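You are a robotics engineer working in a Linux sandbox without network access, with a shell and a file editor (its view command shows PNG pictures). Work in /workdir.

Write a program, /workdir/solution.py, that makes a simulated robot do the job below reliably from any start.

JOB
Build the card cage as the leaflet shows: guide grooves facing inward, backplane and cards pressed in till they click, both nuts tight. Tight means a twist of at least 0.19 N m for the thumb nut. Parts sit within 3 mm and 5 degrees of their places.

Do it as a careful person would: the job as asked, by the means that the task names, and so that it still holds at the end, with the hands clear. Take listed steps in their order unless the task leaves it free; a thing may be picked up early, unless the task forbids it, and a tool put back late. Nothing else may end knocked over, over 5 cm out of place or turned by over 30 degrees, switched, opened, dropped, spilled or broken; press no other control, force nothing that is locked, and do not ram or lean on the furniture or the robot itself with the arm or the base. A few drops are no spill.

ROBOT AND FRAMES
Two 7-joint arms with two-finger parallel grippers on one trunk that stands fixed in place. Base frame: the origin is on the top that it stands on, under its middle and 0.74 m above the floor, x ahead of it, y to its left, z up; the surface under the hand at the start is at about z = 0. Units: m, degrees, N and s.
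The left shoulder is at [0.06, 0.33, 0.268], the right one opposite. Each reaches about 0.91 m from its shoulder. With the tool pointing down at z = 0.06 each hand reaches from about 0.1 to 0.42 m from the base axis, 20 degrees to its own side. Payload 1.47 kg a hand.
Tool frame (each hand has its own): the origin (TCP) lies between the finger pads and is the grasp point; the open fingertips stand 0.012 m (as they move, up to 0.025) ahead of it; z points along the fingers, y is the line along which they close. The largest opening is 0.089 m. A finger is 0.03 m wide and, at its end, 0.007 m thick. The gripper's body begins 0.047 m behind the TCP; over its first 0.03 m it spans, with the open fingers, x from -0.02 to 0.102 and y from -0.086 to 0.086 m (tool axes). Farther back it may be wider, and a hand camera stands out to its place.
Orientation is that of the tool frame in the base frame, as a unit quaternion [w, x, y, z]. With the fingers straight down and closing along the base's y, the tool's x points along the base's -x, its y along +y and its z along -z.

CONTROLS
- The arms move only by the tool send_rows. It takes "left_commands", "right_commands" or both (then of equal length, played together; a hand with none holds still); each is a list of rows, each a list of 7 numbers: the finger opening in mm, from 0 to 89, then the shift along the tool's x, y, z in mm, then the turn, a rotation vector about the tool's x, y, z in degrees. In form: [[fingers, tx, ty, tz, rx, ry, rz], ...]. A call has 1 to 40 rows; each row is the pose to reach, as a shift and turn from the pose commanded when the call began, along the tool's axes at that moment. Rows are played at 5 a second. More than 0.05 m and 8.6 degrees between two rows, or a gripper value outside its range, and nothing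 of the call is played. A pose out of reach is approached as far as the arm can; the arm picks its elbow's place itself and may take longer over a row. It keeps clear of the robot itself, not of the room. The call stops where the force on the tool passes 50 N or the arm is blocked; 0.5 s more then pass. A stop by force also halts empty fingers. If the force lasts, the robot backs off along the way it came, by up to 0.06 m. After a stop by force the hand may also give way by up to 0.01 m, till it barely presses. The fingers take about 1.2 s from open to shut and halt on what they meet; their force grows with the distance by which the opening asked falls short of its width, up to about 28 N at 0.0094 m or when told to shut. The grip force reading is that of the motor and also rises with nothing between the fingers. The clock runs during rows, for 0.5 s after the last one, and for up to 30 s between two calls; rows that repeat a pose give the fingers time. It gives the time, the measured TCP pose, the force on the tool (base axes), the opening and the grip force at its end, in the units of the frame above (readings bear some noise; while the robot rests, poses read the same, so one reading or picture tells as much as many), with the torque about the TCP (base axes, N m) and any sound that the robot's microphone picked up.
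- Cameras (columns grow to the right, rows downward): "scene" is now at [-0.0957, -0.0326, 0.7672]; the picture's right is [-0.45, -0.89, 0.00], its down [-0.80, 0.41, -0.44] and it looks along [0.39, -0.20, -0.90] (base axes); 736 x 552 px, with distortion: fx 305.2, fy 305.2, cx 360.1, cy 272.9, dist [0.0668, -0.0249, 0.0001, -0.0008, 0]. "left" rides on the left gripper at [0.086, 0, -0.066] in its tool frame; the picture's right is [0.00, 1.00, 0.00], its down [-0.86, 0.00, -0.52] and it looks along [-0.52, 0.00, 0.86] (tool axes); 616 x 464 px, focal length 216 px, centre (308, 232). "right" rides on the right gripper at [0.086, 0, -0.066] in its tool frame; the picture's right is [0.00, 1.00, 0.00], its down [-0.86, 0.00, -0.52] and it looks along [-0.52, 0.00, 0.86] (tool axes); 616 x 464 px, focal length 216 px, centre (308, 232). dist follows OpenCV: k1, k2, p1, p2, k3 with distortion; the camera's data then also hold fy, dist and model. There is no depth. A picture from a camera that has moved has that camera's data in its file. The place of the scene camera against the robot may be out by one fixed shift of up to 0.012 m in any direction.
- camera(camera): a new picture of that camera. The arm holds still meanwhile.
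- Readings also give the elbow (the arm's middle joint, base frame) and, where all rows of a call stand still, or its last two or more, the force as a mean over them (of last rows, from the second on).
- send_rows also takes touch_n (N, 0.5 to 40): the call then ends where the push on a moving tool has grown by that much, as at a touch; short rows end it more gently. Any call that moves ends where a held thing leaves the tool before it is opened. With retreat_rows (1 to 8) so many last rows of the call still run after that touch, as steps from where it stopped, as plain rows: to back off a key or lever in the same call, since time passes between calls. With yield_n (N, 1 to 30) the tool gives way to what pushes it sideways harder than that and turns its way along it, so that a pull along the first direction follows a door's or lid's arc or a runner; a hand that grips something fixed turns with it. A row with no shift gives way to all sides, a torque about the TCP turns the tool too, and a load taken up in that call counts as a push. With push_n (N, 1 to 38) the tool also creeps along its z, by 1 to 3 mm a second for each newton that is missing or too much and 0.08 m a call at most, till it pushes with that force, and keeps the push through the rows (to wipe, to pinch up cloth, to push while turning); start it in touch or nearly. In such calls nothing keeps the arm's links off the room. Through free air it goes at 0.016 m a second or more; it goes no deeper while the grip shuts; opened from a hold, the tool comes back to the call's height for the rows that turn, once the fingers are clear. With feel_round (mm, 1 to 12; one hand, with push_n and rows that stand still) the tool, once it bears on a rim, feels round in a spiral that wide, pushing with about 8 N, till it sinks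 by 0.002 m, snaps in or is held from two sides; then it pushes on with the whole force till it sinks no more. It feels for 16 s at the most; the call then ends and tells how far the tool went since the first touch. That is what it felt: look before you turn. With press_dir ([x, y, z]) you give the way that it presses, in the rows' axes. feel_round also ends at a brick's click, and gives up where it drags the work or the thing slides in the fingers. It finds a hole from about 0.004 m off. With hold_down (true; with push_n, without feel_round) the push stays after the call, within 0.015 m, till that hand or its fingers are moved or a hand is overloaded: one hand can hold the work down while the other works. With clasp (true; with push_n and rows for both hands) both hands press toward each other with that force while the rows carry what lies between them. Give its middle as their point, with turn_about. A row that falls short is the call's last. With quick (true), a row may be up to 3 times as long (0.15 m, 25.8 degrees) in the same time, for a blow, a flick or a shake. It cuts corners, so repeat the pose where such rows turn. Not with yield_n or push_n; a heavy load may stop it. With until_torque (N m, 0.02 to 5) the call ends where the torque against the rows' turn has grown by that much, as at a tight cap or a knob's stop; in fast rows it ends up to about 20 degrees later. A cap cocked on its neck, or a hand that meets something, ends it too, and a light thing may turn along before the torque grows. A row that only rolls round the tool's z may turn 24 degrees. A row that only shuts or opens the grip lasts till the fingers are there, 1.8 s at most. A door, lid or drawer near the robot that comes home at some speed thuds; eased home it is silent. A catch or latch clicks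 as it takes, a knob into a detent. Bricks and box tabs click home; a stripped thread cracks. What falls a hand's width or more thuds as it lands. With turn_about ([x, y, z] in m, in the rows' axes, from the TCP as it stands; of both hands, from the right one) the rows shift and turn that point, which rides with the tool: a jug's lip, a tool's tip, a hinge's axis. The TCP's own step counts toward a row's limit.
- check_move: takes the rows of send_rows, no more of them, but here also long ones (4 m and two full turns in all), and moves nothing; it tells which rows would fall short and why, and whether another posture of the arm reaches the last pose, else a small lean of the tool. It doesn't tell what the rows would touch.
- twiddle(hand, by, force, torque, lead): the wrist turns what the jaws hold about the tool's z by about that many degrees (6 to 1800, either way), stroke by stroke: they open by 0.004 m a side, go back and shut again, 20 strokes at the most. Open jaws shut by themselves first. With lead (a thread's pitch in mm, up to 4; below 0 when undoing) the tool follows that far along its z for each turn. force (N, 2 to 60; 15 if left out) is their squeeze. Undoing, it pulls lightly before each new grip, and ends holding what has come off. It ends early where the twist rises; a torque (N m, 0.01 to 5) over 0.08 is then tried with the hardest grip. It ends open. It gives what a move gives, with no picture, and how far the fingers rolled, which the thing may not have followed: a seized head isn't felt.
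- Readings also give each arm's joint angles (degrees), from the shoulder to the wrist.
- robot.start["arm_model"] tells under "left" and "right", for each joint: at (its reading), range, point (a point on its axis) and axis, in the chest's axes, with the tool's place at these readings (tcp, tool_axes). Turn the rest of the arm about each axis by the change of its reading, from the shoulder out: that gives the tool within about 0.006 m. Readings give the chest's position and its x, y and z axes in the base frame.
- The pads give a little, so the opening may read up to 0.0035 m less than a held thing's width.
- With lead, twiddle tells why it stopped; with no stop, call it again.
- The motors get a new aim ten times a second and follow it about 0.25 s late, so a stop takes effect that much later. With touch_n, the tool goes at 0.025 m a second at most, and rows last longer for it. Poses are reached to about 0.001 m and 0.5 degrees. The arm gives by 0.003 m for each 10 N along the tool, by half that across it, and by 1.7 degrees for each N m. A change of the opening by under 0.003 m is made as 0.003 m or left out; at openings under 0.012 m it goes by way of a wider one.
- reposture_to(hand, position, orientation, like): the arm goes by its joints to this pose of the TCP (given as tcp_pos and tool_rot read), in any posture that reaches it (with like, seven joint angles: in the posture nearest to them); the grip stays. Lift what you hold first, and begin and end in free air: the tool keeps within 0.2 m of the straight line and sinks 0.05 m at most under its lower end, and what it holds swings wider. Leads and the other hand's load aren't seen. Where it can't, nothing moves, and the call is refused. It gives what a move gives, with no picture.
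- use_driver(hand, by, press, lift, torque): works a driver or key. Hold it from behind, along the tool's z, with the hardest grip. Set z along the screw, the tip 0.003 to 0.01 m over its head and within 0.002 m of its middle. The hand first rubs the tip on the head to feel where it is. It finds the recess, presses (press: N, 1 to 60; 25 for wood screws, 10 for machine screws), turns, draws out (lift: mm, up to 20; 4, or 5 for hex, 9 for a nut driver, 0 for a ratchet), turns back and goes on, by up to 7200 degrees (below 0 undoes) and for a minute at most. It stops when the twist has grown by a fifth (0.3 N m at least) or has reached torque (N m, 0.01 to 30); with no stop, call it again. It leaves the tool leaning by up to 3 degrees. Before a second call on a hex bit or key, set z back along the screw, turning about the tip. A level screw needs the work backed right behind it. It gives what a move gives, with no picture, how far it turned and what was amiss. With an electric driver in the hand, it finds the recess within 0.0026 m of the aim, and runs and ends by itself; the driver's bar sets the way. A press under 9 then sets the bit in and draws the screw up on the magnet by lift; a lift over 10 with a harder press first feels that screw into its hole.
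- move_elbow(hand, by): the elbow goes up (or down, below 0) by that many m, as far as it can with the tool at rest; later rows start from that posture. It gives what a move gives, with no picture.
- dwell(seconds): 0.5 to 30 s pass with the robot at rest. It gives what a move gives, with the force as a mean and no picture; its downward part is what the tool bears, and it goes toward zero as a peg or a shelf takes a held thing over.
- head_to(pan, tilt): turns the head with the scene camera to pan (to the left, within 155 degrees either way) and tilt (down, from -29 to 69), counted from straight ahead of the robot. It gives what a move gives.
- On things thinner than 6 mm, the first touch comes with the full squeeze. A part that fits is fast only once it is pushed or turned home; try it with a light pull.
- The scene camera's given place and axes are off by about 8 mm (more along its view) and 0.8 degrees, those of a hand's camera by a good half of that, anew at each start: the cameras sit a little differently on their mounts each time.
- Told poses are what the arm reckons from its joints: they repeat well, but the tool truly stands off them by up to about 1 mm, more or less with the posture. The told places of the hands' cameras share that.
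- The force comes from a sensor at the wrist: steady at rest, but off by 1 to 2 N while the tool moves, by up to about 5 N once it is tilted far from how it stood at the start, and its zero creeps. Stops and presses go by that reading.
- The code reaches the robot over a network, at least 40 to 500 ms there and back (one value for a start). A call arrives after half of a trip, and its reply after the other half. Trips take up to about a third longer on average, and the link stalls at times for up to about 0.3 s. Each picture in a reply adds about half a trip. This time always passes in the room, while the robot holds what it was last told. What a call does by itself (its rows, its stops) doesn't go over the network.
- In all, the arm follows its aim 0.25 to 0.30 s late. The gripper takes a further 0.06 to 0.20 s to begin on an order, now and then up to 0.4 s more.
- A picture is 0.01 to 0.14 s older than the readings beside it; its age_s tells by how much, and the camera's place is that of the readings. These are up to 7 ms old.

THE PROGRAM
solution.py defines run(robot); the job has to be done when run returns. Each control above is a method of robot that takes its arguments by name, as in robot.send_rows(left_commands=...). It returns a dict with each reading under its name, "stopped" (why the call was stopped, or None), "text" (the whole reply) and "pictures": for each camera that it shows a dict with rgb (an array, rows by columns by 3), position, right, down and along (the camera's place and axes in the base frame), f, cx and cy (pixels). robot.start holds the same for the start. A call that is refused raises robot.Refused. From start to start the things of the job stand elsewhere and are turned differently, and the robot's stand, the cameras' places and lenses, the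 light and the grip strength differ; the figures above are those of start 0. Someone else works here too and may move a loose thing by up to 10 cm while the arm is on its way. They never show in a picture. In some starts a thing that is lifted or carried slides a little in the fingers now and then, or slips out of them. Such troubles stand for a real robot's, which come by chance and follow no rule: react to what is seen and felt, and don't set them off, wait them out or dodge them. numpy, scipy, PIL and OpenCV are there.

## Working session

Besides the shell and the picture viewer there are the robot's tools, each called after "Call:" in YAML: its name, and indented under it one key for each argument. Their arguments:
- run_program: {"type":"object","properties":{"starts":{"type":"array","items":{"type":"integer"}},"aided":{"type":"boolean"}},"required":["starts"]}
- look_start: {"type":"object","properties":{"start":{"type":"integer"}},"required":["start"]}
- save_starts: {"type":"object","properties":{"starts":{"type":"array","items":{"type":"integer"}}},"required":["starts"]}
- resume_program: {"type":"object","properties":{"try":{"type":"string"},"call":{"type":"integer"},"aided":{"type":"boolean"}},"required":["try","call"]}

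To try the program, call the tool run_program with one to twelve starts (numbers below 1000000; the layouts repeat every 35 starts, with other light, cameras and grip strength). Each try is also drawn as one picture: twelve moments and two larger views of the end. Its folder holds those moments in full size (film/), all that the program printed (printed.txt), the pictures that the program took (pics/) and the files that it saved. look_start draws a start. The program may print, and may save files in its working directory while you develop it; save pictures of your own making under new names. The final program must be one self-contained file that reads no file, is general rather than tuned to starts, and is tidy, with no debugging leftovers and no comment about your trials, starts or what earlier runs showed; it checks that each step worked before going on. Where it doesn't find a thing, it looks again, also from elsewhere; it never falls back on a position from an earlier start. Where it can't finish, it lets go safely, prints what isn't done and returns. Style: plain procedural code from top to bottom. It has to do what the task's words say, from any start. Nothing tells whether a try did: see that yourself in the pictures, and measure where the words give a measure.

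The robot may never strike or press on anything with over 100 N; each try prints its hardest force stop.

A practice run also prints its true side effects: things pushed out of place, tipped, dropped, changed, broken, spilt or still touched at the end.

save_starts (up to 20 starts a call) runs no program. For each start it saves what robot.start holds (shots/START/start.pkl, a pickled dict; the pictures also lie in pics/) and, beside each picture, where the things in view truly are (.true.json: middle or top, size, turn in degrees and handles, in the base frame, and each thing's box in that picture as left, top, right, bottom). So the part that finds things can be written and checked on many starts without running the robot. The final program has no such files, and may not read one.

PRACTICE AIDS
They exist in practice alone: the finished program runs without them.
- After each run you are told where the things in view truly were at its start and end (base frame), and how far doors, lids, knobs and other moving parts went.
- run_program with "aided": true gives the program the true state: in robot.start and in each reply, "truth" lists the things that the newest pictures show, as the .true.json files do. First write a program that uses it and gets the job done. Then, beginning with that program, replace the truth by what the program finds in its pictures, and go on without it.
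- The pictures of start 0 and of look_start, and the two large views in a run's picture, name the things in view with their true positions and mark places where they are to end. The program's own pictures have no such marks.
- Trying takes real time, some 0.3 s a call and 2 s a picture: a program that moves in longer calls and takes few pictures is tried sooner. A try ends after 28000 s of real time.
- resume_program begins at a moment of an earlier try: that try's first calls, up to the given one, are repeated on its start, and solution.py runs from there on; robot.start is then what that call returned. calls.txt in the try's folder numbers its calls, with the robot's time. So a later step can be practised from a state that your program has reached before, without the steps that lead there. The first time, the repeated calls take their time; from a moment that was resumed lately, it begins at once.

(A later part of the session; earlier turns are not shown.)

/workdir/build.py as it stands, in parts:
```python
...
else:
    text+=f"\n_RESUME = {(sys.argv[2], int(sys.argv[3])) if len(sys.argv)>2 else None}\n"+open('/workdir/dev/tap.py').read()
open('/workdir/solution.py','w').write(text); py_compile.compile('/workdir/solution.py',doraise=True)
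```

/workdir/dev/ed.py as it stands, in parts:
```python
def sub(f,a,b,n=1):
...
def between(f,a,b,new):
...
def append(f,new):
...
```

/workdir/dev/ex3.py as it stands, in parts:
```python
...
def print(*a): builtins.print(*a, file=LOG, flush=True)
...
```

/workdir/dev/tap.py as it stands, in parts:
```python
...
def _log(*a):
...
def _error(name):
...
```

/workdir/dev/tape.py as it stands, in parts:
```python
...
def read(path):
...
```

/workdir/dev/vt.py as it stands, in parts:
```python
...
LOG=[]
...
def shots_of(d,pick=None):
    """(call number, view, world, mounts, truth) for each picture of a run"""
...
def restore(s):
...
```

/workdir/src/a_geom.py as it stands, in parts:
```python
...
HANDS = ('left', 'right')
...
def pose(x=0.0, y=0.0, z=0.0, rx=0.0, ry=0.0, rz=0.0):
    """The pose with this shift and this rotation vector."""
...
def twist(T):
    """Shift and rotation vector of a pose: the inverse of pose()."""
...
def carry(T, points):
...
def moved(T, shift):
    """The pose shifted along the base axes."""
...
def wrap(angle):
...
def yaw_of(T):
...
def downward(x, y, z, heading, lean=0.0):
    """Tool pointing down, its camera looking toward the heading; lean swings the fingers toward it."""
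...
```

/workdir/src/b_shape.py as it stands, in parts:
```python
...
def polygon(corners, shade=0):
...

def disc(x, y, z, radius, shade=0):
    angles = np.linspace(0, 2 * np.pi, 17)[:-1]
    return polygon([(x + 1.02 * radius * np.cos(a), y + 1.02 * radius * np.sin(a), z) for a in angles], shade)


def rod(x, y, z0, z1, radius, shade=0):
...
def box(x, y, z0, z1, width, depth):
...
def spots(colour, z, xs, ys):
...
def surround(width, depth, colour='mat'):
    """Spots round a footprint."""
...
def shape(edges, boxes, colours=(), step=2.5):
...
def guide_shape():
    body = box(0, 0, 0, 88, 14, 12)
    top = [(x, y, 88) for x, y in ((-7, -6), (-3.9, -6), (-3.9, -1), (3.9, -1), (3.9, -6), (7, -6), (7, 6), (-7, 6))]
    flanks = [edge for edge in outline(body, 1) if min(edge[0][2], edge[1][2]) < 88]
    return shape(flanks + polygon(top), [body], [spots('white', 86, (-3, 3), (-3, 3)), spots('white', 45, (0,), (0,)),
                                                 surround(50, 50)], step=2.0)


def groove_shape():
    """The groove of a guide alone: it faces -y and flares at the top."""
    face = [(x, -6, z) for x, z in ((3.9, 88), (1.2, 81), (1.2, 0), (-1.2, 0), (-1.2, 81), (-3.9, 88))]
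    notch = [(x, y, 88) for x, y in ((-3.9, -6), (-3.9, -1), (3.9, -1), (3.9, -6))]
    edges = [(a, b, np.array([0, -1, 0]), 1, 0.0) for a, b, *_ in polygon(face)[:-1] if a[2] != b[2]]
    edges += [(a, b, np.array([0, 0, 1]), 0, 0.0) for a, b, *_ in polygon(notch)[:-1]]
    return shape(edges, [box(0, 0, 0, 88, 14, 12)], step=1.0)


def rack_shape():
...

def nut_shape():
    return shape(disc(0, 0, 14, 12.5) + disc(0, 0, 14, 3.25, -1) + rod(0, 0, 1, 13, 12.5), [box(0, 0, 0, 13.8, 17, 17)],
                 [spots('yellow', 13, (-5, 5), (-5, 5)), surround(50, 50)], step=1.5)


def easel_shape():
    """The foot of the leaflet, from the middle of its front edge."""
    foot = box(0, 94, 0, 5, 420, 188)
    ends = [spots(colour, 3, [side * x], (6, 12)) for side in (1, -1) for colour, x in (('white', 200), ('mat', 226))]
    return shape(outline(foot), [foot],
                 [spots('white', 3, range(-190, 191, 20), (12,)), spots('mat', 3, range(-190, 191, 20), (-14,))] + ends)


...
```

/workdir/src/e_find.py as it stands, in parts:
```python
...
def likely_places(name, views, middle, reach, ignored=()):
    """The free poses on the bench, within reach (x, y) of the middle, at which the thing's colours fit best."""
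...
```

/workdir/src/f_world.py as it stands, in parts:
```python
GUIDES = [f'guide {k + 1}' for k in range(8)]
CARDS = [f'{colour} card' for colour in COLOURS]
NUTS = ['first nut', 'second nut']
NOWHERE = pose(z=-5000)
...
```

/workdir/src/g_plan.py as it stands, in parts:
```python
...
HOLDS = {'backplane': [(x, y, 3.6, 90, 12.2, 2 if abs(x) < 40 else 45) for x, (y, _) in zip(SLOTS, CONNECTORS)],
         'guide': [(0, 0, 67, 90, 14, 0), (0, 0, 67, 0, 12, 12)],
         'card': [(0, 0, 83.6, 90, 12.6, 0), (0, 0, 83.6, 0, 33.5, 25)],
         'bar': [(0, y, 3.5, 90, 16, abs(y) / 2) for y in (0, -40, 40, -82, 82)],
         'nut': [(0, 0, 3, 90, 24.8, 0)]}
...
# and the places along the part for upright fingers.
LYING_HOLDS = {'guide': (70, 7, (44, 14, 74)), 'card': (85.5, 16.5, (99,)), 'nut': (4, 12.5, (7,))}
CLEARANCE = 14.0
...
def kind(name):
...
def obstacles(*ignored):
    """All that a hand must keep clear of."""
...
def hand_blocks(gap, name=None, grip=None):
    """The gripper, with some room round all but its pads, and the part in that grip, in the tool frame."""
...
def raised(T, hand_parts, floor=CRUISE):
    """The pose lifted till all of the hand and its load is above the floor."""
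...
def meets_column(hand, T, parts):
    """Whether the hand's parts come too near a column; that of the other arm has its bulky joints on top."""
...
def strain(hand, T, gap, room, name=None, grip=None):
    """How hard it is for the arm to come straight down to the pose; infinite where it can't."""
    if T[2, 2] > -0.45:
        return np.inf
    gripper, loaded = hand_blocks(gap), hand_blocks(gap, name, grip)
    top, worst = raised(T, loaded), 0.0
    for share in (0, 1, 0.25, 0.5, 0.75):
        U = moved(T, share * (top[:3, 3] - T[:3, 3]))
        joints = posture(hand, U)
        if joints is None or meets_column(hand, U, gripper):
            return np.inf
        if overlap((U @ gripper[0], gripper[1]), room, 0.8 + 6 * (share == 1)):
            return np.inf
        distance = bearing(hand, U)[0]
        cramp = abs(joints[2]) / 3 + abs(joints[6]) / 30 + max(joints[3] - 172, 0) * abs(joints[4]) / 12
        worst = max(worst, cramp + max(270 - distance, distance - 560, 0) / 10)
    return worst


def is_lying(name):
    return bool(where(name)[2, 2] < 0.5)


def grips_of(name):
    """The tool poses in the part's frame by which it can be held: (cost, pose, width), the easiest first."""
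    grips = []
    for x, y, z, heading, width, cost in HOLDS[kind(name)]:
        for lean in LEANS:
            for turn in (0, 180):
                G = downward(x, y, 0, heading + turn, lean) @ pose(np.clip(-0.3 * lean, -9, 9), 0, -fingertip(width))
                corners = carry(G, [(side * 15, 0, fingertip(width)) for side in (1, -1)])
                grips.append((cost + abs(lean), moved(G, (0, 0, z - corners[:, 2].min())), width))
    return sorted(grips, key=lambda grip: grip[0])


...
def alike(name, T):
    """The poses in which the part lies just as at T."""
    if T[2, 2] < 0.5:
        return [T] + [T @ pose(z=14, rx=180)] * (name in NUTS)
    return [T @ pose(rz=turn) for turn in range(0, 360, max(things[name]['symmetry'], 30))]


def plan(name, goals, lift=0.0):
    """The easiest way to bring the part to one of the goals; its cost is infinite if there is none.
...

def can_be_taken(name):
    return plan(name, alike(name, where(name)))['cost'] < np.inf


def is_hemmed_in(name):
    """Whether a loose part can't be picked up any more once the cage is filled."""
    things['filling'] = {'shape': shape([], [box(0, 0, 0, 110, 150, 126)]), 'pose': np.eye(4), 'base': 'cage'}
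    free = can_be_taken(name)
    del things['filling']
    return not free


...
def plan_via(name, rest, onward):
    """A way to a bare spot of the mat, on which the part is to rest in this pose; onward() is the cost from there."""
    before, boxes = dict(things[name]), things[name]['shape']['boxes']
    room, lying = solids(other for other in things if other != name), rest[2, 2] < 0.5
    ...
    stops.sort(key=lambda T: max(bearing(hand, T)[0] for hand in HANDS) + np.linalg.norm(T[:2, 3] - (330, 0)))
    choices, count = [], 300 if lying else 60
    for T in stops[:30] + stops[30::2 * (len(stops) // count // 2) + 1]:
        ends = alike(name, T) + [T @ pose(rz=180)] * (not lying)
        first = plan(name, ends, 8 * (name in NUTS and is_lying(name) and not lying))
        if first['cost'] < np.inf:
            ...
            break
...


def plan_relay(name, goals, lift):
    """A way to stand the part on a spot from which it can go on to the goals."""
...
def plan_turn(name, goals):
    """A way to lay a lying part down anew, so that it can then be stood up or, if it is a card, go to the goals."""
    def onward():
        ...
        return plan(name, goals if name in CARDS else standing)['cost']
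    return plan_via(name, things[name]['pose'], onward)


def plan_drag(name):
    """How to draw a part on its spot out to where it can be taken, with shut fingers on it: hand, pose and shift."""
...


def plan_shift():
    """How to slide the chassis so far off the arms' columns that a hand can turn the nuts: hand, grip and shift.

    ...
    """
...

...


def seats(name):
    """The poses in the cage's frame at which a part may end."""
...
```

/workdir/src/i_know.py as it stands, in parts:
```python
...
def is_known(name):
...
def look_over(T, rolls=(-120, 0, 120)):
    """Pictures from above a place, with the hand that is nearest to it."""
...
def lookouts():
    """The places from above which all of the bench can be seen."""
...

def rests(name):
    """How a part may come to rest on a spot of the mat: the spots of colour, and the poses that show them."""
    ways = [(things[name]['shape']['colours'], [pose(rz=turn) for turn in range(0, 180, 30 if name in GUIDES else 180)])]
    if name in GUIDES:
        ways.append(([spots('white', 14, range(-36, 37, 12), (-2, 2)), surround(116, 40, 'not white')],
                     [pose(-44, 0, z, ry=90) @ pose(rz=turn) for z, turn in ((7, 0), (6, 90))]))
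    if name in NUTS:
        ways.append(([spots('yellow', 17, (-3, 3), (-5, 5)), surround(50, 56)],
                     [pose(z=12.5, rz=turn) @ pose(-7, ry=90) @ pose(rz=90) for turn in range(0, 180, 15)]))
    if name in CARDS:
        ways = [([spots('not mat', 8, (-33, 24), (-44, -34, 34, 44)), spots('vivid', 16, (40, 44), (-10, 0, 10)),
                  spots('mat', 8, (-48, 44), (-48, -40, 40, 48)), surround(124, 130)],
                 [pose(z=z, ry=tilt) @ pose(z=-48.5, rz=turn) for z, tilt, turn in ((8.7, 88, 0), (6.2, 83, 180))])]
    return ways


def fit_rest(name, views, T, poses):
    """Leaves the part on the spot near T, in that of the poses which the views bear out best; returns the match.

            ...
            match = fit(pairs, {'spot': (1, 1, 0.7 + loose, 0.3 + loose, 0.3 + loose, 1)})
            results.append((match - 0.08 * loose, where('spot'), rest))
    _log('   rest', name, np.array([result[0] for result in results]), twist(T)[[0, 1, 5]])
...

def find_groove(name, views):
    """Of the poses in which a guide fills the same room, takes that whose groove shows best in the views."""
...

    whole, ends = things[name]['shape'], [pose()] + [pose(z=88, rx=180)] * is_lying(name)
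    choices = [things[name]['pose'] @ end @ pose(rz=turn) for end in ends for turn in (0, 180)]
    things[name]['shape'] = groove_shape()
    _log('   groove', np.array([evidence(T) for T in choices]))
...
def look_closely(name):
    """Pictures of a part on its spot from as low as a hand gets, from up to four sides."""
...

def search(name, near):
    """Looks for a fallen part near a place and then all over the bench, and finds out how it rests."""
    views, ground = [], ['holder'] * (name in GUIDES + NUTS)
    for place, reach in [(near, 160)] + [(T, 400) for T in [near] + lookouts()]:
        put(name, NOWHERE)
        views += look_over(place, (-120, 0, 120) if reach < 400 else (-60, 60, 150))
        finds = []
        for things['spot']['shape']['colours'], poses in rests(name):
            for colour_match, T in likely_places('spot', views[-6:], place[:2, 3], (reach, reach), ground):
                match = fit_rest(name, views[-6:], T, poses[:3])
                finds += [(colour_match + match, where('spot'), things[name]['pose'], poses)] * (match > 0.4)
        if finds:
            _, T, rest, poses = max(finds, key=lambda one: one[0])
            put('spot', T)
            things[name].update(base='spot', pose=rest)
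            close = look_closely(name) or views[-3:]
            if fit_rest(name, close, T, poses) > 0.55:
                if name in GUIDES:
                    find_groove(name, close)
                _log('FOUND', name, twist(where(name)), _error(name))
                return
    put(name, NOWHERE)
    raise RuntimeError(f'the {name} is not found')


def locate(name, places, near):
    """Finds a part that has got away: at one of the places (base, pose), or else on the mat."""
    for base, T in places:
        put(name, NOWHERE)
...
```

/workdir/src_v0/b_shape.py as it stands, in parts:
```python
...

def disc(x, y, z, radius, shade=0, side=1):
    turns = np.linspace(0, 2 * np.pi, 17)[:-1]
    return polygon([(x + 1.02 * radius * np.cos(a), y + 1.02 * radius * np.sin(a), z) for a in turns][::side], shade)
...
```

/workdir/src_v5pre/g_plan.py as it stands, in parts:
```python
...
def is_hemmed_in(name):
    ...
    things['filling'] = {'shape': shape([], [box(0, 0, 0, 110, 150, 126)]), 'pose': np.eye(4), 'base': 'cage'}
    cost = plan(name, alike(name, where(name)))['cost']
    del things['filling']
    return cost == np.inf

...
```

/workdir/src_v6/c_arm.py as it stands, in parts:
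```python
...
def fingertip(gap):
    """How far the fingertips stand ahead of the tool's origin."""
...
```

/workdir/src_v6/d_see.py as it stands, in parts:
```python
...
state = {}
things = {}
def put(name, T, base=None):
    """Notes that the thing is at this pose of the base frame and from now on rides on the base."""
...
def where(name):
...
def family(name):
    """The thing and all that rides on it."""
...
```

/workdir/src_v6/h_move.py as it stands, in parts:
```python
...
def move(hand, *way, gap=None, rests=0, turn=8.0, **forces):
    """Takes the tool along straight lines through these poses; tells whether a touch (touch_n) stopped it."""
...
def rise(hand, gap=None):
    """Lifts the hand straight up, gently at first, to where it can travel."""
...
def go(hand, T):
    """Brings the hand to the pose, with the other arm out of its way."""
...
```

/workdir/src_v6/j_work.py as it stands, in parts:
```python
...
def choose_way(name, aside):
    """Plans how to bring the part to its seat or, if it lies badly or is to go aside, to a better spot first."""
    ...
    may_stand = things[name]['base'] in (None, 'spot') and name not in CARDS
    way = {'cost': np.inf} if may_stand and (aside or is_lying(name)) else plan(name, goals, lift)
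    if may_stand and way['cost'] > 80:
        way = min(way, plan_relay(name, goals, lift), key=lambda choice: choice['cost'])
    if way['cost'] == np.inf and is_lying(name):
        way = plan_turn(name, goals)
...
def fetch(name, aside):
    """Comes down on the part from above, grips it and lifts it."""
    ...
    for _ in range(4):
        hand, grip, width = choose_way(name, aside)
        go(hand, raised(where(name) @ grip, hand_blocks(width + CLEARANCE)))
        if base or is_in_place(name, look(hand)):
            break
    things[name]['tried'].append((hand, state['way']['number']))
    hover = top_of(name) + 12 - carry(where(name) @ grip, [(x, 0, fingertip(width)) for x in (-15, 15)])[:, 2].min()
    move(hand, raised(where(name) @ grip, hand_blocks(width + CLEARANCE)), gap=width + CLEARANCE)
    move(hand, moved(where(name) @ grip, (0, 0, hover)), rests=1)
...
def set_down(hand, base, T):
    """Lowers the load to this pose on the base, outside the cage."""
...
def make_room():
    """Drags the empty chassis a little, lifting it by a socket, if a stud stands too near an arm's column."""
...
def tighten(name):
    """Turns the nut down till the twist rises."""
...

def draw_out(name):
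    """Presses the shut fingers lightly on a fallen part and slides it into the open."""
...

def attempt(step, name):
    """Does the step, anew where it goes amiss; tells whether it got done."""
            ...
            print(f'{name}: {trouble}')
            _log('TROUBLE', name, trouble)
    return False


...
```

View /tmp/v.png

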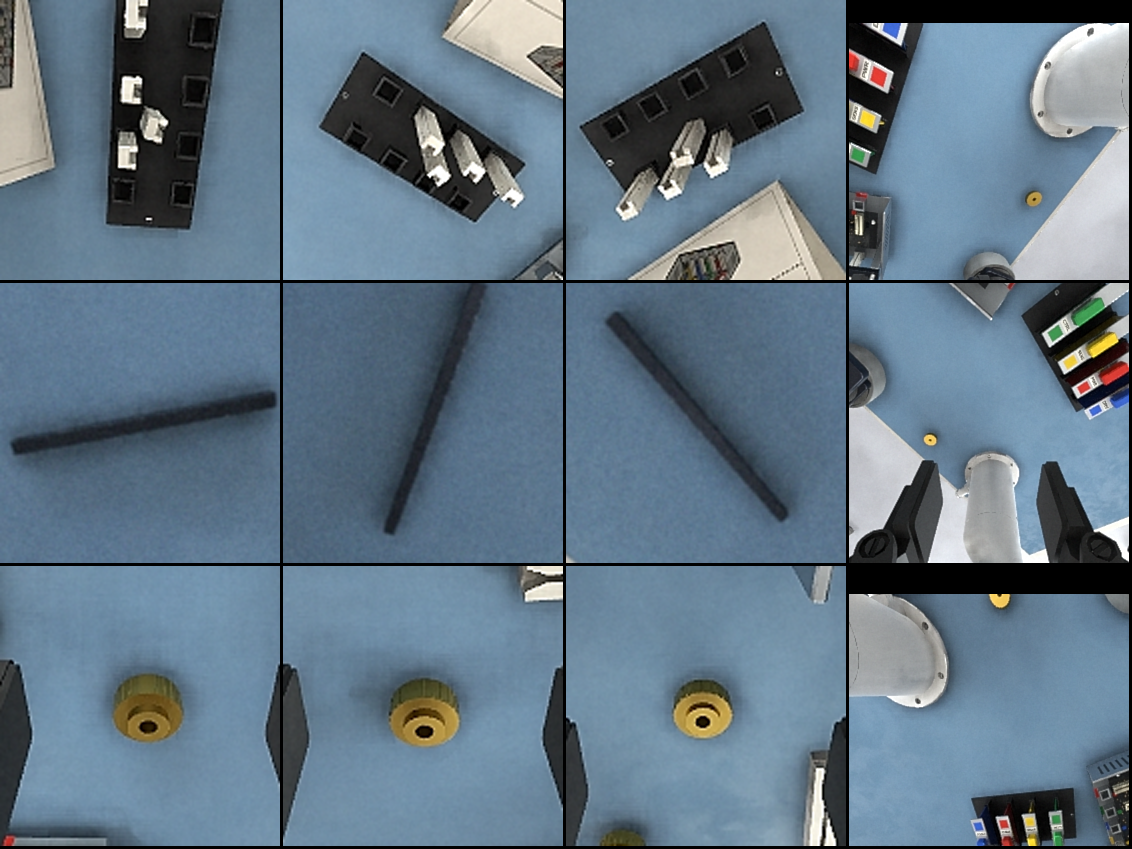

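```bash
cd /workdir && cat > /tmp/e.py <<'E'
import sys; sys.path.insert(0,'/workdir/dev')
from ed import *
# shapes
sub('b_shape.py','''def disc(x, y, z, radius, shade=0):
    angles = np.linspace(0, 2 * np.pi, 17)[:-1]''','''def disc(x, y, z, radius, shade=0, side=1):
    angles = side * np.linspace(0, 2 * np.pi, 17)[:-1]''')
between('b_shape.py','def nut_shape():','def easel_shape','''def nut_shape():
    """A knurled wheel with a boss under it."""
    top = disc(0, 0, 14, 12.5) + disc(0, 0, 14, 3.25, -1)
    underside = disc(0, 0, 4, 12.5, 0, -1) + disc(0, 0, 0, 7, 0, -1) + disc(0, 0, 0, 3.25, -1, -1)
    return shape(top + underside + rod(0, 0, 4, 13, 12.5) + rod(0, 0, 0, 4, 7),
                 [box(0, 0, 4.2, 13.8, 17, 17), box(0, 0, 0.2, 4.2, 10, 10)],
                 [spots('yellow', 13, (-5, 5), (-5, 5)), surround(50, 50)], step=1.5)


''')
between('b_shape.py',"    notch = [(x, y, 88)","    return shape(edges, [box(0, 0, 0, 88, 14, 12)], step=1.0)",'''    edges = [(a, b, np.array([0, -1, 0]), 1, 0.0) for a, b, *_ in polygon(face)[:-1] if a[2] != b[2]]
    for z, half, side in ((88, 3.9, 1), (0, 1.2, -1)):
        notch = [(x, y, z) for x, y in ((-half, -6), (-half, -1), (half, -1), (half, -6))]
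        edges += [(a, b, np.array([0, 0, side]), 0, 0.0) for a, b, *_ in polygon(notch)[:-1]]
''')
sub('b_shape.py','''    return shape(flanks + polygon(top), [body], [spots('white', 86, (-3, 3), (-3, 3)), spots('white', 45, (0,), (0,)),
                                                 surround(50, 50)], step=2.0)''','''    colours = [spots('white', 86, (-3, 3), (-3, 3)), spots('white', 45, (0,), (0,)), surround(50, 50, 'not white')]
    return shape(flanks + polygon(top), [body], colours, step=2.0)''')
# planning
sub('g_plan.py','''        if joints is None or meets_column(hand, U, gripper):
            return np.inf
''','''        if joints is None or meets_column(hand, U, gripper):
            return np.inf
        if joints[3] > 165 and (abs(joints[4]) > 50 or joints[5] < 5):  # the hand would fold up against the arm
            return np.inf
''')
sub('g_plan.py','''def is_lying(name):
    return bool(where(name)[2, 2] < 0.5)
''','''def is_upright(name):
    return bool(where(name)[2, 2] > 0.5)


def is_lying(name):
    return bool(abs(where(name)[2, 2]) <= 0.5)


def upturn(name):
    """The turn that stands the part on its head, in the same room."""
    return pose(z=things[name]['shape']['boxes'][:, 1, 2].max(), rx=180)
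''')
sub('g_plan.py','''    grips = []
    for x, y, z, heading, width, cost in HOLDS[kind(name)]:''','''    grips, stand = [], pose() if is_upright(name) else upturn(name)
    for x, y, z, heading, width, cost in HOLDS[kind(name)]:''')
sub('g_plan.py',"moved(G, (0, 0, z - corners[:, 2].min())), width))","stand @ moved(G, (0, 0, z - corners[:, 2].min())), width))")
sub('g_plan.py','''    if T[2, 2] < 0.5:
        return [T] + [T @ pose(z=14, rx=180)] * (name in NUTS)
''','''    if abs(T[2, 2]) <= 0.5:
        return [T]
''')
between('g_plan.py','def can_be_taken(','def is_hemmed_in','')
sub('g_plan.py',"    free = can_be_taken(name)\n    del things['filling']\n    return not free","    cost = plan(name, alike(name, where(name)))['cost']\n    del things['filling']\n    return cost == np.inf")
sub('g_plan.py','''    choices, count = [], 300 if lying else 60
''','''    choices, count = [], 300 if lying else 60
    lift = 8 * (name in NUTS and lying != is_lying(name)) + 12 * (name in GUIDES and lying and not is_lying(name))
''')
sub('g_plan.py',"first = plan(name, ends, 8 * (name in NUTS and is_lying(name) and not lying))","first = plan(name, ends, lift)")
sub('g_plan.py','''"""A way to lay a lying part down anew, so that it can then be stood up or, if it is a card, go to the goals."""''','''"""A way to lay a fallen part on its side so that it can then be stood up or, if it is a card, go to the goals."""''')
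sub('g_plan.py',"    return plan_via(name, things[name]['pose'], onward)","    return plan_via(name, things[name]['pose'] if is_lying(name) else rests(name)[-1][1][-1], onward)")
between('g_plan.py','def plan_drag(','def plan_shift(','''def plan_roll():
    """How to push the bar at its upper edge with shut fingers: cost, hand, and where the push begins and ends."""
    room, choices = obstacles('bar'), []
    for side in (0, 180):
        for y, heading in ((y, heading) for y in (0, -35, 35, -70, 70) for heading in (90, -90)):
            push = [where('spot') @ pose(rz=side) @ downward(x, y, 13 + fingertip(0), heading) for x in (-19, 2)]
            choices += [(max(strain(hand, T, 0, room) for T in push) + abs(y) / 2, hand, push) for hand in HANDS]
    return min(choices, key=lambda choice: choice[0])


''')
# knowing
between('i_know.py','def rests(name):','    if name in CARDS:\n        ways','''def rests(name):
    """How a part may come to rest on a spot: the spots of colour, and the poses that show them."""
    colours = things[name]['shape']['colours']
    ways = [(colours, [pose(rz=turn) for turn in range(0, 180, 30 if name in GUIDES else 180)])]
    if name in GUIDES:
        ways.append(([spots('white', 14, range(-36, 37, 12), (-2, 2)), surround(116, 40, 'not white')],
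                     [pose(-44, 0, z, ry=90) @ pose(rz=turn) for z, turn in ((7, 0), (6, -90))]))
    if name == 'bar':
        ways = [(colours, [pose(), pose(-6, 0, 8, ry=90)])]
    if name in NUTS:
        ways = [(colours, [pose(), upturn(name)]),
                ([spots('yellow', 17, (-3, 3), (-5, 5)), surround(50, 56)],
                 [pose(z=12.5, rz=turn) @ pose(-9, ry=90) @ pose(rz=90) for turn in range(0, 360, 15)])]
''')
sub('i_know.py',"results.append((match - 0.08 * loose, where('spot'), rest))","results.append((match - 0.08 * loose + 0.05 * min(where('spot')[2, 3] + 1.5, 0), where('spot'), rest))")
sub('i_know.py','''    whole, ends = things[name]['shape'], [pose()] + [pose(z=88, rx=180)] * is_lying(name)
    choices = [things[name]['pose'] @ end @ pose(rz=turn) for end in ends for turn in (0, 180)]
''','''    whole = things[name]['shape']
    choices = [things[name]['pose'] @ end @ pose(rz=turn) for end in (pose(), upturn(name)) for turn in (0, 180)]
''')
between('i_know.py','def search(name, near):','def locate(','''def search(name, near):
    """Looks for a fallen part near a place and then all over the bench, and finds out how it rests."""
    for rider in family('spot')[1:]:
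        put(rider, where(rider))
    views, ground = [], ['holder'] * (name in GUIDES + NUTS)
    for place, reach in [(near, 160)] + [(T, 400) for T in [near] + lookouts()]:
        put(name, NOWHERE)
        views += look_over(place, (-120, 0, 120) if reach < 400 else (-60, 60, 150))
        finds = []
        for things['spot']['shape']['colours'], poses in rests(name):
            for colour_match, T in likely_places('spot', views[-6:], place[:2, 3], (reach, reach), ground):
                match = fit_rest(name, views[-6:], T, poses[:3])
                finds += [(colour_match + match, where('spot'), things[name]['pose'])] * (match > 0.4)
        if finds:
            _, T, rest = max(finds, key=lambda one: one[0])
            put('spot', T)
            things[name].update(base='spot', pose=rest)
            close = look_closely(name) or views[-3:]
            if fit_rest(name, close, T, [rest for _, poses in rests(name) for rest in poses]) > 0.55:
                if name in GUIDES:
                    find_groove(name, close)
                _log('FOUND', name, twist(where(name)), _error(name))
                return
    put(name, NOWHERE)
    raise RuntimeError(f'the {name} is not found')


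''')
# work
sub('j_work.py',"if may_stand and (aside or is_lying(name)) else","if may_stand and (aside or not is_upright(name)) else")
sub('j_work.py',"    if way['cost'] == np.inf and is_lying(name):","    if way['cost'] == np.inf and not is_upright(name):")
sub('j_work.py','''        hand, grip, width = choose_way(name, aside)
''','''        hand, grip, width = choose_way(name, aside)
        things[name]['tried'].append((hand, state['way']['number']))
''')
sub('j_work.py','''            break
    things[name]['tried'].append((hand, state['way']['number']))
''','''            break
''')
between('j_work.py','def draw_out(name):','def attempt(','''def roll_bar():
    """Rolls the bar from its narrow side onto its broad one."""
    cost, hand, (start, end) = plan_roll()
    _log('ROLL', hand, cost)
    if cost == np.inf:
        raise RuntimeError('no hand can get at the bar')
    go(hand, raised(start, hand_blocks(0)))
    move(hand, gap=0)
    move(hand, moved(start, (0, 0, 15)))
    move(hand, start, end, touch_n=8)
    rise(hand)
    move(hand, gap=39)
    search('bar', where('spot'))


def advance(name, aside=False):
    """Takes the part to its seat, or to a spot where it lies better; one that may have toppled is looked over first."""
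    if things[name]['base'] is None and (name in GUIDES or not is_upright(name)):
        search(name, where(name if is_known(name) else 'holder'))
    if name == 'bar' and is_lying(name):
        roll_bar()
        return
    if things[name]['base'] not in HANDS:
        fetch(name, aside)
    if 'relay' in state['way']:
        set_down(things[name]['base'], None, state['way']['goal'])
    else:
        place(things[name]['base'], name)


def set_aside(name):
    """Moves a loose part from where the filled cage would hem it in, if there is a way."""
    goals = [where('cage') @ T for T in seats(name)]
    while things[name]['base'] in HANDS or (is_upright(name) and is_hemmed_in(name)
                                            and plan_relay(name, goals, 0)['cost'] < np.inf):
        advance(name, aside=True)


def install(name):
    """The leaflet's step for this part."""
    if name == 'backplane' and things[name]['base'] not in (*HANDS, 'cage'):
        make_room()
    for _ in range(6):
        if not things[name]['seated']:
            advance(name)
    if not things[name]['seated']:
        raise RuntimeError(f'the {name} keeps lying badly')
    if name in NUTS:
        tighten(name)


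def put_off(name):
    """Leaves a fallen guide till the holder is empty: it changes names with the last one there."""
    waiting = family('holder')[1:]
    if name in GUIDES and waiting and things[name]['base'] in (None, 'spot'):
        _log('PUT OFF', name, waiting[-1])
        things[name], things[waiting[-1]] = things[waiting[-1]], things[name]


''')
sub('j_work.py',"""            _log('TROUBLE', name, trouble)
    return False""","""            _log('TROUBLE', name, trouble)
            put_off(name)
    return False""")
E
python3 /tmp/e.py && python3 build.py dev && grep -n "boxes'\]\[:1\]\|boxes\[0\]\|can_be_taken\|is_lying" src/*.py | cut -c1-170
```

```text
src/b_shape.py:144:    return shape(outline(boxes[0]) + outline(boxes[1]) + outline(boxes[2]) + lid(0, -40, 81.4, 14, 16) + tab, boxes, step=2.0)
src/e_find.py:78:        core = things[name]['shape']['boxes'][:1] + [(7, 7, 0), (-7, -7, 0)]
src/g_plan.py:92:def is_lying(name):
src/g_plan.py:140:    for number, (cost, grip, width) in enumerate(lying_grips(name) if is_lying(name) else grips_of(name)):
src/g_plan.py:189:    lift = 8 * (name in NUTS and lying != is_lying(name)) + 12 * (name in GUIDES and lying and not is_lying(name))
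src/g_plan.py:212:    return plan_via(name, things[name]['pose'] if is_lying(name) else rests(name)[-1][1][-1], onward)
src/j_work.py:288:    if name == 'bar' and is_lying(name):
```

```bash
cd /workdir && sed -i "s/'nut': (4, 12.5, (7,))/'nut': (4, 12.5, (9,))/" src/g_plan.py && cat dev/t_plan.py; cat > dev/t_rest.py <<'E'
import sys,re; sys.path.insert(0,'/workdir/dev')
from vt import *
np.set_printoptions(precision=1,suppress=True,linewidth=200)
for d in sorted(glob.glob('/workdir/runs/%s_start*'%sys.argv[1])):
    L=open(d+'/log.txt').read().split('\n'); jobs=[]
    for i,l in enumerate(L):
        m=re.match(r'FOUND (guide \d|bar|first nut|backplane) (\[.*?\])(.*)',l)
        if not m: continue
        ks=[]; j=i-1
        while not L[j].startswith('  ['): j-=1
        while L[j].startswith('  ['):
            if 'camera' in L[j]: ks.append(int(L[j].split('[')[1].split(']')[0]))
            j-=1
        jobs.append((m[1],ks[::-1],m[3]))
    if d.endswith('031_start1'): jobs.append(('bar',[587,591,595,599],''))
    allk={k for _,ks,_ in jobs for k in ks}; S={s['n']:s for s in shots_of(d,lambda k,r:k+1 in allk)}
    for name,ks,old in jobs:
        ss=[S[k-1] for k in ks if k-1 in S]
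        if not ss: continue
        restore(ss[-1]); state['tool']={h:pose(z=9000) for h in HANDS}
        V=[s['view'] for s in ss]; t=time.time()
        m=fit_rest(name,V,where('spot'),[r for _,p in rests(name) for r in p])
        g=''
        if name in GUIDES: find_groove(name,V); g=LOG[-1][9:]
        T=where(name); c=carry(T,(0,0,{'guide':44,'bar':6,'nut':7,'backplane':7.5}[kind(name)]))
        tr=[t for s in ss for t in (s['truth']['things'] if isinstance(s['truth'],dict) else s['truth'] or [])]
        t0=min(tr,key=lambda t:np.linalg.norm(np.array(t['centre'])*1000-c)) if tr else None
        print(d[-2:],name,len(V),round(m,2),'tilt',round(np.degrees(np.arccos(np.clip(T[2,2],-1,1)))),g,(np.array(t0['centre'])*1000-c,t0['tilt'],round(wrap(t0['yaw']-yaw_of(T)))) if t0 else '',f'{time.time()-t:.0f}s',flush=True)
E
python3 dev/t_rest.py 031 2>&1 | sed -E 's/array//; s/ +/ /g' | cut -c1-130
```

```text
import sys; sys.path.insert(0,'/workdir/dev')
from vt import *
W=pickle.load(open('dev/W010.pkl','rb'))
def setup(s):
    reset(); list_things(); tr=truth(s); state['parked']={'right'}; state['home']=tr['cage'][:3,3]
    for n in ('cage','holder','rack','bar'): put(n,tr[n])
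    put('backplane',tr['board'])
    for n,x in zip(('green','yellow','red','blue'),RACK_SLOTS): things[n+' card']['pose']=pose(x,0,4)
    if s in W: put('leaflet',W[s]['leaflet'])
    N=tr['nuts']+[W[s][n] for n in NUTS if s in W and W[s][n][2,3]>-100 and all(np.linalg.norm(W[s][n][:2,3]-T[:2,3])>20 for T in tr['nuts'])]
    for n,T in zip(NUTS,N): put(n,pose(*T[:2,3]))
    return len(N)
def lean_of(G): return int(round(np.degrees(np.arcsin(-G[2,0]))))
if __name__=='__main__':
  for s in [int(a) for a in sys.argv[1:]] or range(35):
    nn=setup(s); out=[]; t0=time.time()
    state['mat']=np.ones((350,200))
    w=plan_shift()
    if w: put('cage',moved(where('cage'),w[2])); out.append(f'SHIFT {w[0]} {w[2].round(0)}')
    for n in ['backplane']+GUIDES+CARDS+['bar']+NUTS[:nn]:
        tag=''
        try:
            choose_way(n); w=state['way']
            if 'relay' in w:
                tag=f"R({w['hand'][0]}>{w['goal'][0,3]:.0f},{w['goal'][1,3]:.0f})"; put(n,w['goal']); state['parked']=set(HANDS)-{w['hand']}; choose_way(n); w=state['way']
        except RuntimeError: out.append(f'{kind(n)[:2]}:FAIL'); put(n,where('cage')@seats(n)[0],'cage'); continue
        p=(w['cost'],w['hand'],w['start'],w['grip'],w['goal']); state['parked']=set(HANDS)-{p[1]}; put(n,p[4],'cage'); things[n]['seated']=True; l=lean_of(p[3])
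        if n in NUTS: tag+=f'T{plan_twist(n)[0]:.0f}'
        out.append((kind(n)[:2]+':' if n in('backplane','guide 1','red card','bar','first nut') else '')+tag+p[1][0]+('y' if abs(p[3][1,1])>0.7 else '')+(f'@{p[3][1,3]:.0f}' if n=='bar' and abs(p[3][1,3])>25 else '')+(f'{l:+d}' if l else '')+(f'[{p[0]:.0f}]' if p[0]>25 else ''))
    print(s,' '.join(out),f'{time.time()-t0:.0f}s',flush=True)
```

```bash
cd /workdir && sed -i 's/k+1 in allk/k in allk/; s/S\[k-1\] for k in ks if k-1 in S/S[k] for k in ks if k in S/' dev/t_rest.py && sed -i 's/np.ones((350,200))/np.ones(MAP_SIZE[::-1])/; s/choose_way(n)/choose_way(n,False)/g' dev/t_plan.py && sed -n 938,954p runs/031_start1/log.txt | grep camera; (python3 dev/t_plan.py > /tmp/plan.txt 2>&1 &) ; python3 dev/t_rest.py 031 2>&1 | sed -E 's/array//; s/ +/ /g' | cut -c1-130
```

```text
  [587] camera right 
  [591] camera right 
  [595] camera right 
  [599] camera right 
t1 guide 1 4 0.86 tilt 0 [149.7 -34.3 -39.2 112.2] (([ 0.2, 0.2, -0.3]), 0, -1) 3s
t1 guide 3 4 0.89 tilt 90 [496.5 0.6 -3.9 448.7] (([-0.5, -0.3, -0.5]), 90, 0) 3s
t1 guide 3 4 0.94 tilt 90 [497.6 1.2 -0.2 457.1] (([-0.5, -0.9, -0.3]), 90, 0) 3s
t1 guide 3 4 0.93 tilt 90 [498.9 -0.4 -0.2 449.2] (([-0.5, -0.9, -0.5]), 90, 0) 3s
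t1 guide 3 4 0.94 tilt 90 [493.5 -0.3 -3.9 455.2] (([-0.4, -1. , -0.6]), 90, 0) 3s
t1 guide 8 4 0.87 tilt 90 [448. -2.2 -1.9 478.7] (([ 0. , -0.5, -0.4]), 90, 0) 3s
t1 first nut 4 0.81 tilt 180 (([ 57.4, -78.3, -1. ]), 90, -147) 7s
t1 bar 4 0.76 tilt 90 (([-0.7, -0.3, 0.6]), 90, 90) 1s
t2 guide 1 4 0.84 tilt 90 [-2.8 83.1 87.8 -3.5] (([-0.6, -0.3, 0.3]), 90, -97) 2s
t2 guide 1 4 0.84 tilt 90 [-16.2 61.3 67.6 -17.9] (([-0.2, 0. , 0.2]), 90, -96) 2s
t2 guide 1 4 0.9 tilt 0 [201.8 -65.8 -61.8 171.6] (([0.2, 0.2, 0.1]), 0, 0) 3s
t2 guide 3 4 0.89 tilt 90 [ 94.4 -25.9 -26.7 86.9] (([ 0.5, -0.1, 0.2]), 90, -97) 3s
t2 guide 3 4 0.92 tilt 90 [ 92.2 -34. -30.6 85.9] (([0.4, 0.1, 0.4]), 90, -97) 2s
t2 guide 3 4 0.88 tilt 0 [143.5 -41. -41.1 103.2] (([-0.5, 0.3, 0.6]), 0, -1) 3s
t2 guide 5 4 0.8 tilt 0 [119.6 -35.8 -36.4 94.4] (([-0. , -0.3, -0. ]), 0, 2) 2s
t2 guide 5 4 0.83 tilt 94 [401.9 -2.2 -2.9 436.8] (([ 0.4, 0.2, -0.6]), 94, 0) 2s
t2 guide 5 4 0.93 tilt 0 [143.9 -38.8 -40.4 108.7] (([0.1, 0.1, 0.2]), 0, 0) 3s
t2 guide 8 4 0.85 tilt 90 [458.7 -0.3 -3.7 417.5] (([-0. , 0.2, -0.1]), 90, 0) 2s
t2 guide 8 4 0.93 tilt 0 [141.3 -40. -40.8 109.2] (([-0.4, -0.1, 0.1]), 0, 0) 3s
t2 bar 4 0.83 tilt 0 (([-0.3, -0. , 0.4]), 0, 89) 1s
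t2 first nut 4 0.73 tilt 90 (([0.4, 0.6, 0.7]), 90, 0) 7s
23 backplane 3 0.87 tilt 0 (([-0.5, -1. , 0.9]), 0, 0) 0s
23 guide 1 4 0.85 tilt 90 [ 19.1 -11.2 -13.9 13.8] (([ 0.2, -0.3, 0.8]), 90, -88) 2s
23 guide 3 4 0.92 tilt 90 [-102.7 7.9 -2. -104.8] (([ 0.2, -0.2, 0.9]), 90, 0) 2s
23 guide 5 4 0.76 tilt 78 [380.5 2.6 -0.2 391.3] (([ 0.9, -0.4, 0.2]), 78, -1) 2s
23 guide 8 4 0.86 tilt 90 [-2.7 38.7 43.3 0.7] (([ 0.3, -1.2, 0.2]), 90, -96) 3s
23 guide 8 4 0.88 tilt 90 [ 93.8 -26.6 -25.4 91.2] (([-0.5, -0.3, 0.4]), 90, -96) 3s
23 guide 8 4 0.75 tilt 0 [ 29.7 -71.2 -68.2 -0.9] (([-0.5, -0.4, 0.4]), 0, 0) 2s
23 bar 4 0.9 tilt 0 (([-0.7, -0.2, 0.6]), 0, -90) 1s
31 guide 1 4 0.78 tilt 90 [-18.2 81.2 73.7 -16.3] (([-0.6, -0.6, -0.3]), 90, 97) 2s
31 guide 1 4 0.86 tilt 0 [155.1 -26.6 -29.6 118.7] (([-0.1, -1.2, -0.4]), 0, -1) 3s
31 guide 3 4 0.76 tilt 90 [-21.9 76. 69.6 -22.3] (([-0.1, -1. , -0. ]), 90, 97) 2s
31 guide 3 4 0.9 tilt 90 [-32.8 95.2 91.7 -28.1] (([ 0. , -0.8, -0.2]), 90, 96) 3s
31 guide 3 4 0.85 tilt 0 [139.3 -33.9 -36. 103.9] (([-0.3, -0. , -0.2]), 0, -2) 2s
31 guide 8 4 0.9 tilt 90 [-117.3 -0.5 -2.1 -119.5] (([1.6, 2.6, 0.1]), 90, 180) 2s
31 guide 8 4 0.8 tilt 180 [126.6 -68.7 -64.3 143.6] (([0.2, 0.2, 0.4]), 180, 147) 3s
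31 bar 4 0.84 tilt 0 (([-1.3, -0.4, -0.2]), 0, 89) 1s
31 first nut 4 0.96 tilt 0 (([-1. , 0.3, -0.4]), 0, -121) 7s
33 guide 1 4 0.87 tilt 90 [-126.2 -2.1 -0.2 -127.5] (([ 1.6, -0.3, 0.3]), 90, 0) 3s
33 guide 3 4 0.84 tilt 90 [369.4 -2.9 -1.4 407.1] (([1.4, 0.7, 0. ]), 90, 0) 2s
33 guide 3 4 0.88 tilt 90 [411.7 -1.1 -1.7 371.4] (([ 1.2, 0.1, -0. ]), 90, 0) 3s
33 guide 5 4 0.9 tilt 90 [-137.4 3.5 -4. -136.2] (([0.5, 0. , 0.4]), 90, 0) 2s
33 guide 5 4 0.74 tilt 0 [-49.3 109.7 76.5 -46.4] (([ 0.1, -1. , 0.4]), 0, 4) 2s
33 guide 8 4 0.79 tilt 95 [ 61.5 -26.7 -28.1 55.1] (([ 1.2, -0. , 0.7]), 95, -167) 1s
33 guide 8 4 0.62 tilt 0 [-47.9 125.5 96.4 -46.2] (([-0.2, -1.3, 0.4]), 0, 2) 2s
33 bar 4 0.75 tilt 7 (([-1. , -0.8, 0.1]), 0, 90) 1s
33 first nut 4 0.89 tilt 0 (([ 0.8, -0.8, 0.9]), 0, 86) 4s
t4 backplane 3 0.78 tilt 0 (([-0.1, -0.9, 1.3]), 0, 0) 0s
t4 guide 1 4 0.78 tilt 87 [-29.3 -1.5 -1. -27.6] (([0.3, 0.3, 0.5]), 93, -33) 2s
t4 guide 3 4 0.78 tilt 90 [-15.3 -0.8 -1.1 -11.7] (([ 0.1, -0.9, -0. ]), 90, -179) 2s
t4 guide 5 4 0.86 tilt 90 [432.7 -0.3 -4.1 390.6] (([0.7, 0.7, 0.3]), 90, 1) 2s
t4 guide 5 4 0.88 tilt 90 [428.8 -0.1 -3.6 391.3] (([1.1, 0.1, 0.2]), 90, 0) 2s
t4 guide 8 4 0.56 tilt 103 [-107.7 -1.4 -3.6 -108. ] (([0.4, 0.7, 0.9]), 103, 179) 2s
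t4 guide 8 1 0.8 tilt 0 [ 5.7 -29.2 -28.5 1.1] (([ 1. , 0.8, -0. ]), 0, -8) 1s
t4 guide 8 3 0.66 tilt 0 [117.8 -41.3 -40.9 90.2] (([0.3, 0.3, 0.6]), 0, -2) 1s
t4 bar 2 0.97 tilt 0 (([-0.2, -0.3, -0. ]), 0, -90) 0s
t4 first nut 4 0.95 tilt 0 (([ 1.2, 74. , 46.4]), 0, -90) 3s
```

```bash
cd /workdir && sleep 120; cat /tmp/plan.txt | cut -c1-170
```

```text
0 ba:l gu:l l l l r r l-10[27] ry+10[45] ca:r r r r ba:r nu:T12r+10[29] T3r 4s
1 ba:l gu:l l l l l l l l ca:l l l l ba:l nu:T14l-55[77] 2s
2 ba:R(l>220,0)r+10[34] gu:ry+20[54] r+20[37] r+20[38] r-55[108] r r r r ca:r r r r ba:r@-40[37] nu:T11r T14r 7s
3 ba:l gu:l l l l l l l l ca:r r r r ba:r+10 nu:T3r 2s
4 ba:r+20[32] gu:l l l l l l l l ca:l l l l ba:l@-40 nu:T3l-10 2s
5 ba:l gu:ly+20[60] l+10 l+10 l l l l l ca:l l l l ba:l nu:T11l 2s
6 ba:l-10[27] gu:r r r r r r r r ca:r r r r ba:r nu:T4r 2s
7 ba:l gu:l l l l l l l l ca:l l l l ba:r nu:T4r 2s
8 ba:l gu:l r r r r r r r ca:r r r r ba:r nu:T4r-20[46] T3r 3s
9 ba:l gu:l l l l l l l l ca:l l l l ba:l@-41+10[33] nu:T3l 3s
10 ba:l-30[61] gu:l l l l l l l l ca:r r r r ba:r+30[57] nu:T10l 2s
11 ba:l+10 gu:l l l l ly l l l ca:r r r r ba:r+30[53] nu:T3r 3s
12 ba:l gu:l l l l l l l l ca:r r r r ba:r nu:T3r+20[34] 2s
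13 ba:l+30[50] gu:l l l ly+10[37] l l l l ca:l l l l ba:l nu:T3l T14l+10[32] 4s
14 SHIFT left [29. 16.  0.] ba:l+10 gu:l l l l l l l l+10[28] ca:l l l l ba:l nu:T14l T3l 3s
15 ba:l+20[67] gu:l l l l l+10[31] l-10[26] l l ca:l l l l ba:l@-85+20[67] nu:T3l+20 T9l+10 5s
16 SHIFT left [ 6. 23.  0.] ba:l gu:l l l ly+10[27] l l l l ca:r r r r ba:r nu:T3r 2s
17 SHIFT left [17. -5.  0.] ba:l gu:l l l l l l l l ca:r r r r ba:l+20[45] nu:T14l+10[25] T3l 4s
18 ba:l+10[33] gu:l l l l l l l l ca:l l l l ba:l@-40[26] nu:T3l 2s
19 SHIFT left [28. 28.  0.] ba:r gu:l l l l r r r r ca:r r r r ba:r nu:T14r+10[31] 3s
20 ba:l gu:l l l l l l l l ca:l l r r ba:r-10 nu:T3r+10 2s
21 ba:l+10[30] gu:l l l l l l l l ca:l l l l ba:l nu:T6l+10 2s
22 ba:l-30[55] gu:l l l l l l l l ca:l l l l ba:l nu:T3l 2s
23 ba:l-10[32] gu:l l l l l l l l ca:r r r r ba:l@40[29] nu:T3r T3r+20[35] 4s
24 SHIFT left [9. 0. 0.] ba:l gu:l l l l l l l l ca:l l l l ba:l nu:T14l 2s
25 ba:l+20[35] gu:l l l l l l l l ca:r r r r ba:r+10 nu:T4r 2s
26 SHIFT left [23.  6.  0.] ba:l gu:ly+10[33] l l l r r r r ca:r r r r ba:r nu:T14r 2s
27 ba:l gu:l l l l l l l l ca:l l l l ba:l+30[43] nu:T3l 2s
28 ba:l+10[52] gu:l l l l l+10[27] l l l ca:l l l l ba:l nu:T3l 2s
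29 ba:l+10[32] gu:l l l l l l l l ca:l l l l ba:r@-82[87] nu:T3l 5s
30 ba:l+10[34] gu:r r r r r r r r ca:r r r r ba:r nu:T3r T3r 3s
31 ba:r+20[43] gu:r r r r r r r r ca:r r r r ba:r nu:T3r T3r-20[42] 3s
32 ba:l gu:l l l l l l l l ca:l l l l ba:l nu:T3l 2s
33 ba:l gu:l l l l l l l l ca:l l l l ba:l+30[32] nu:T3r+10 3s
34 ba:l gu:l-10 l l l l l l ry+10[39] ca:r r r r ba:r nu:T15r 2s
```

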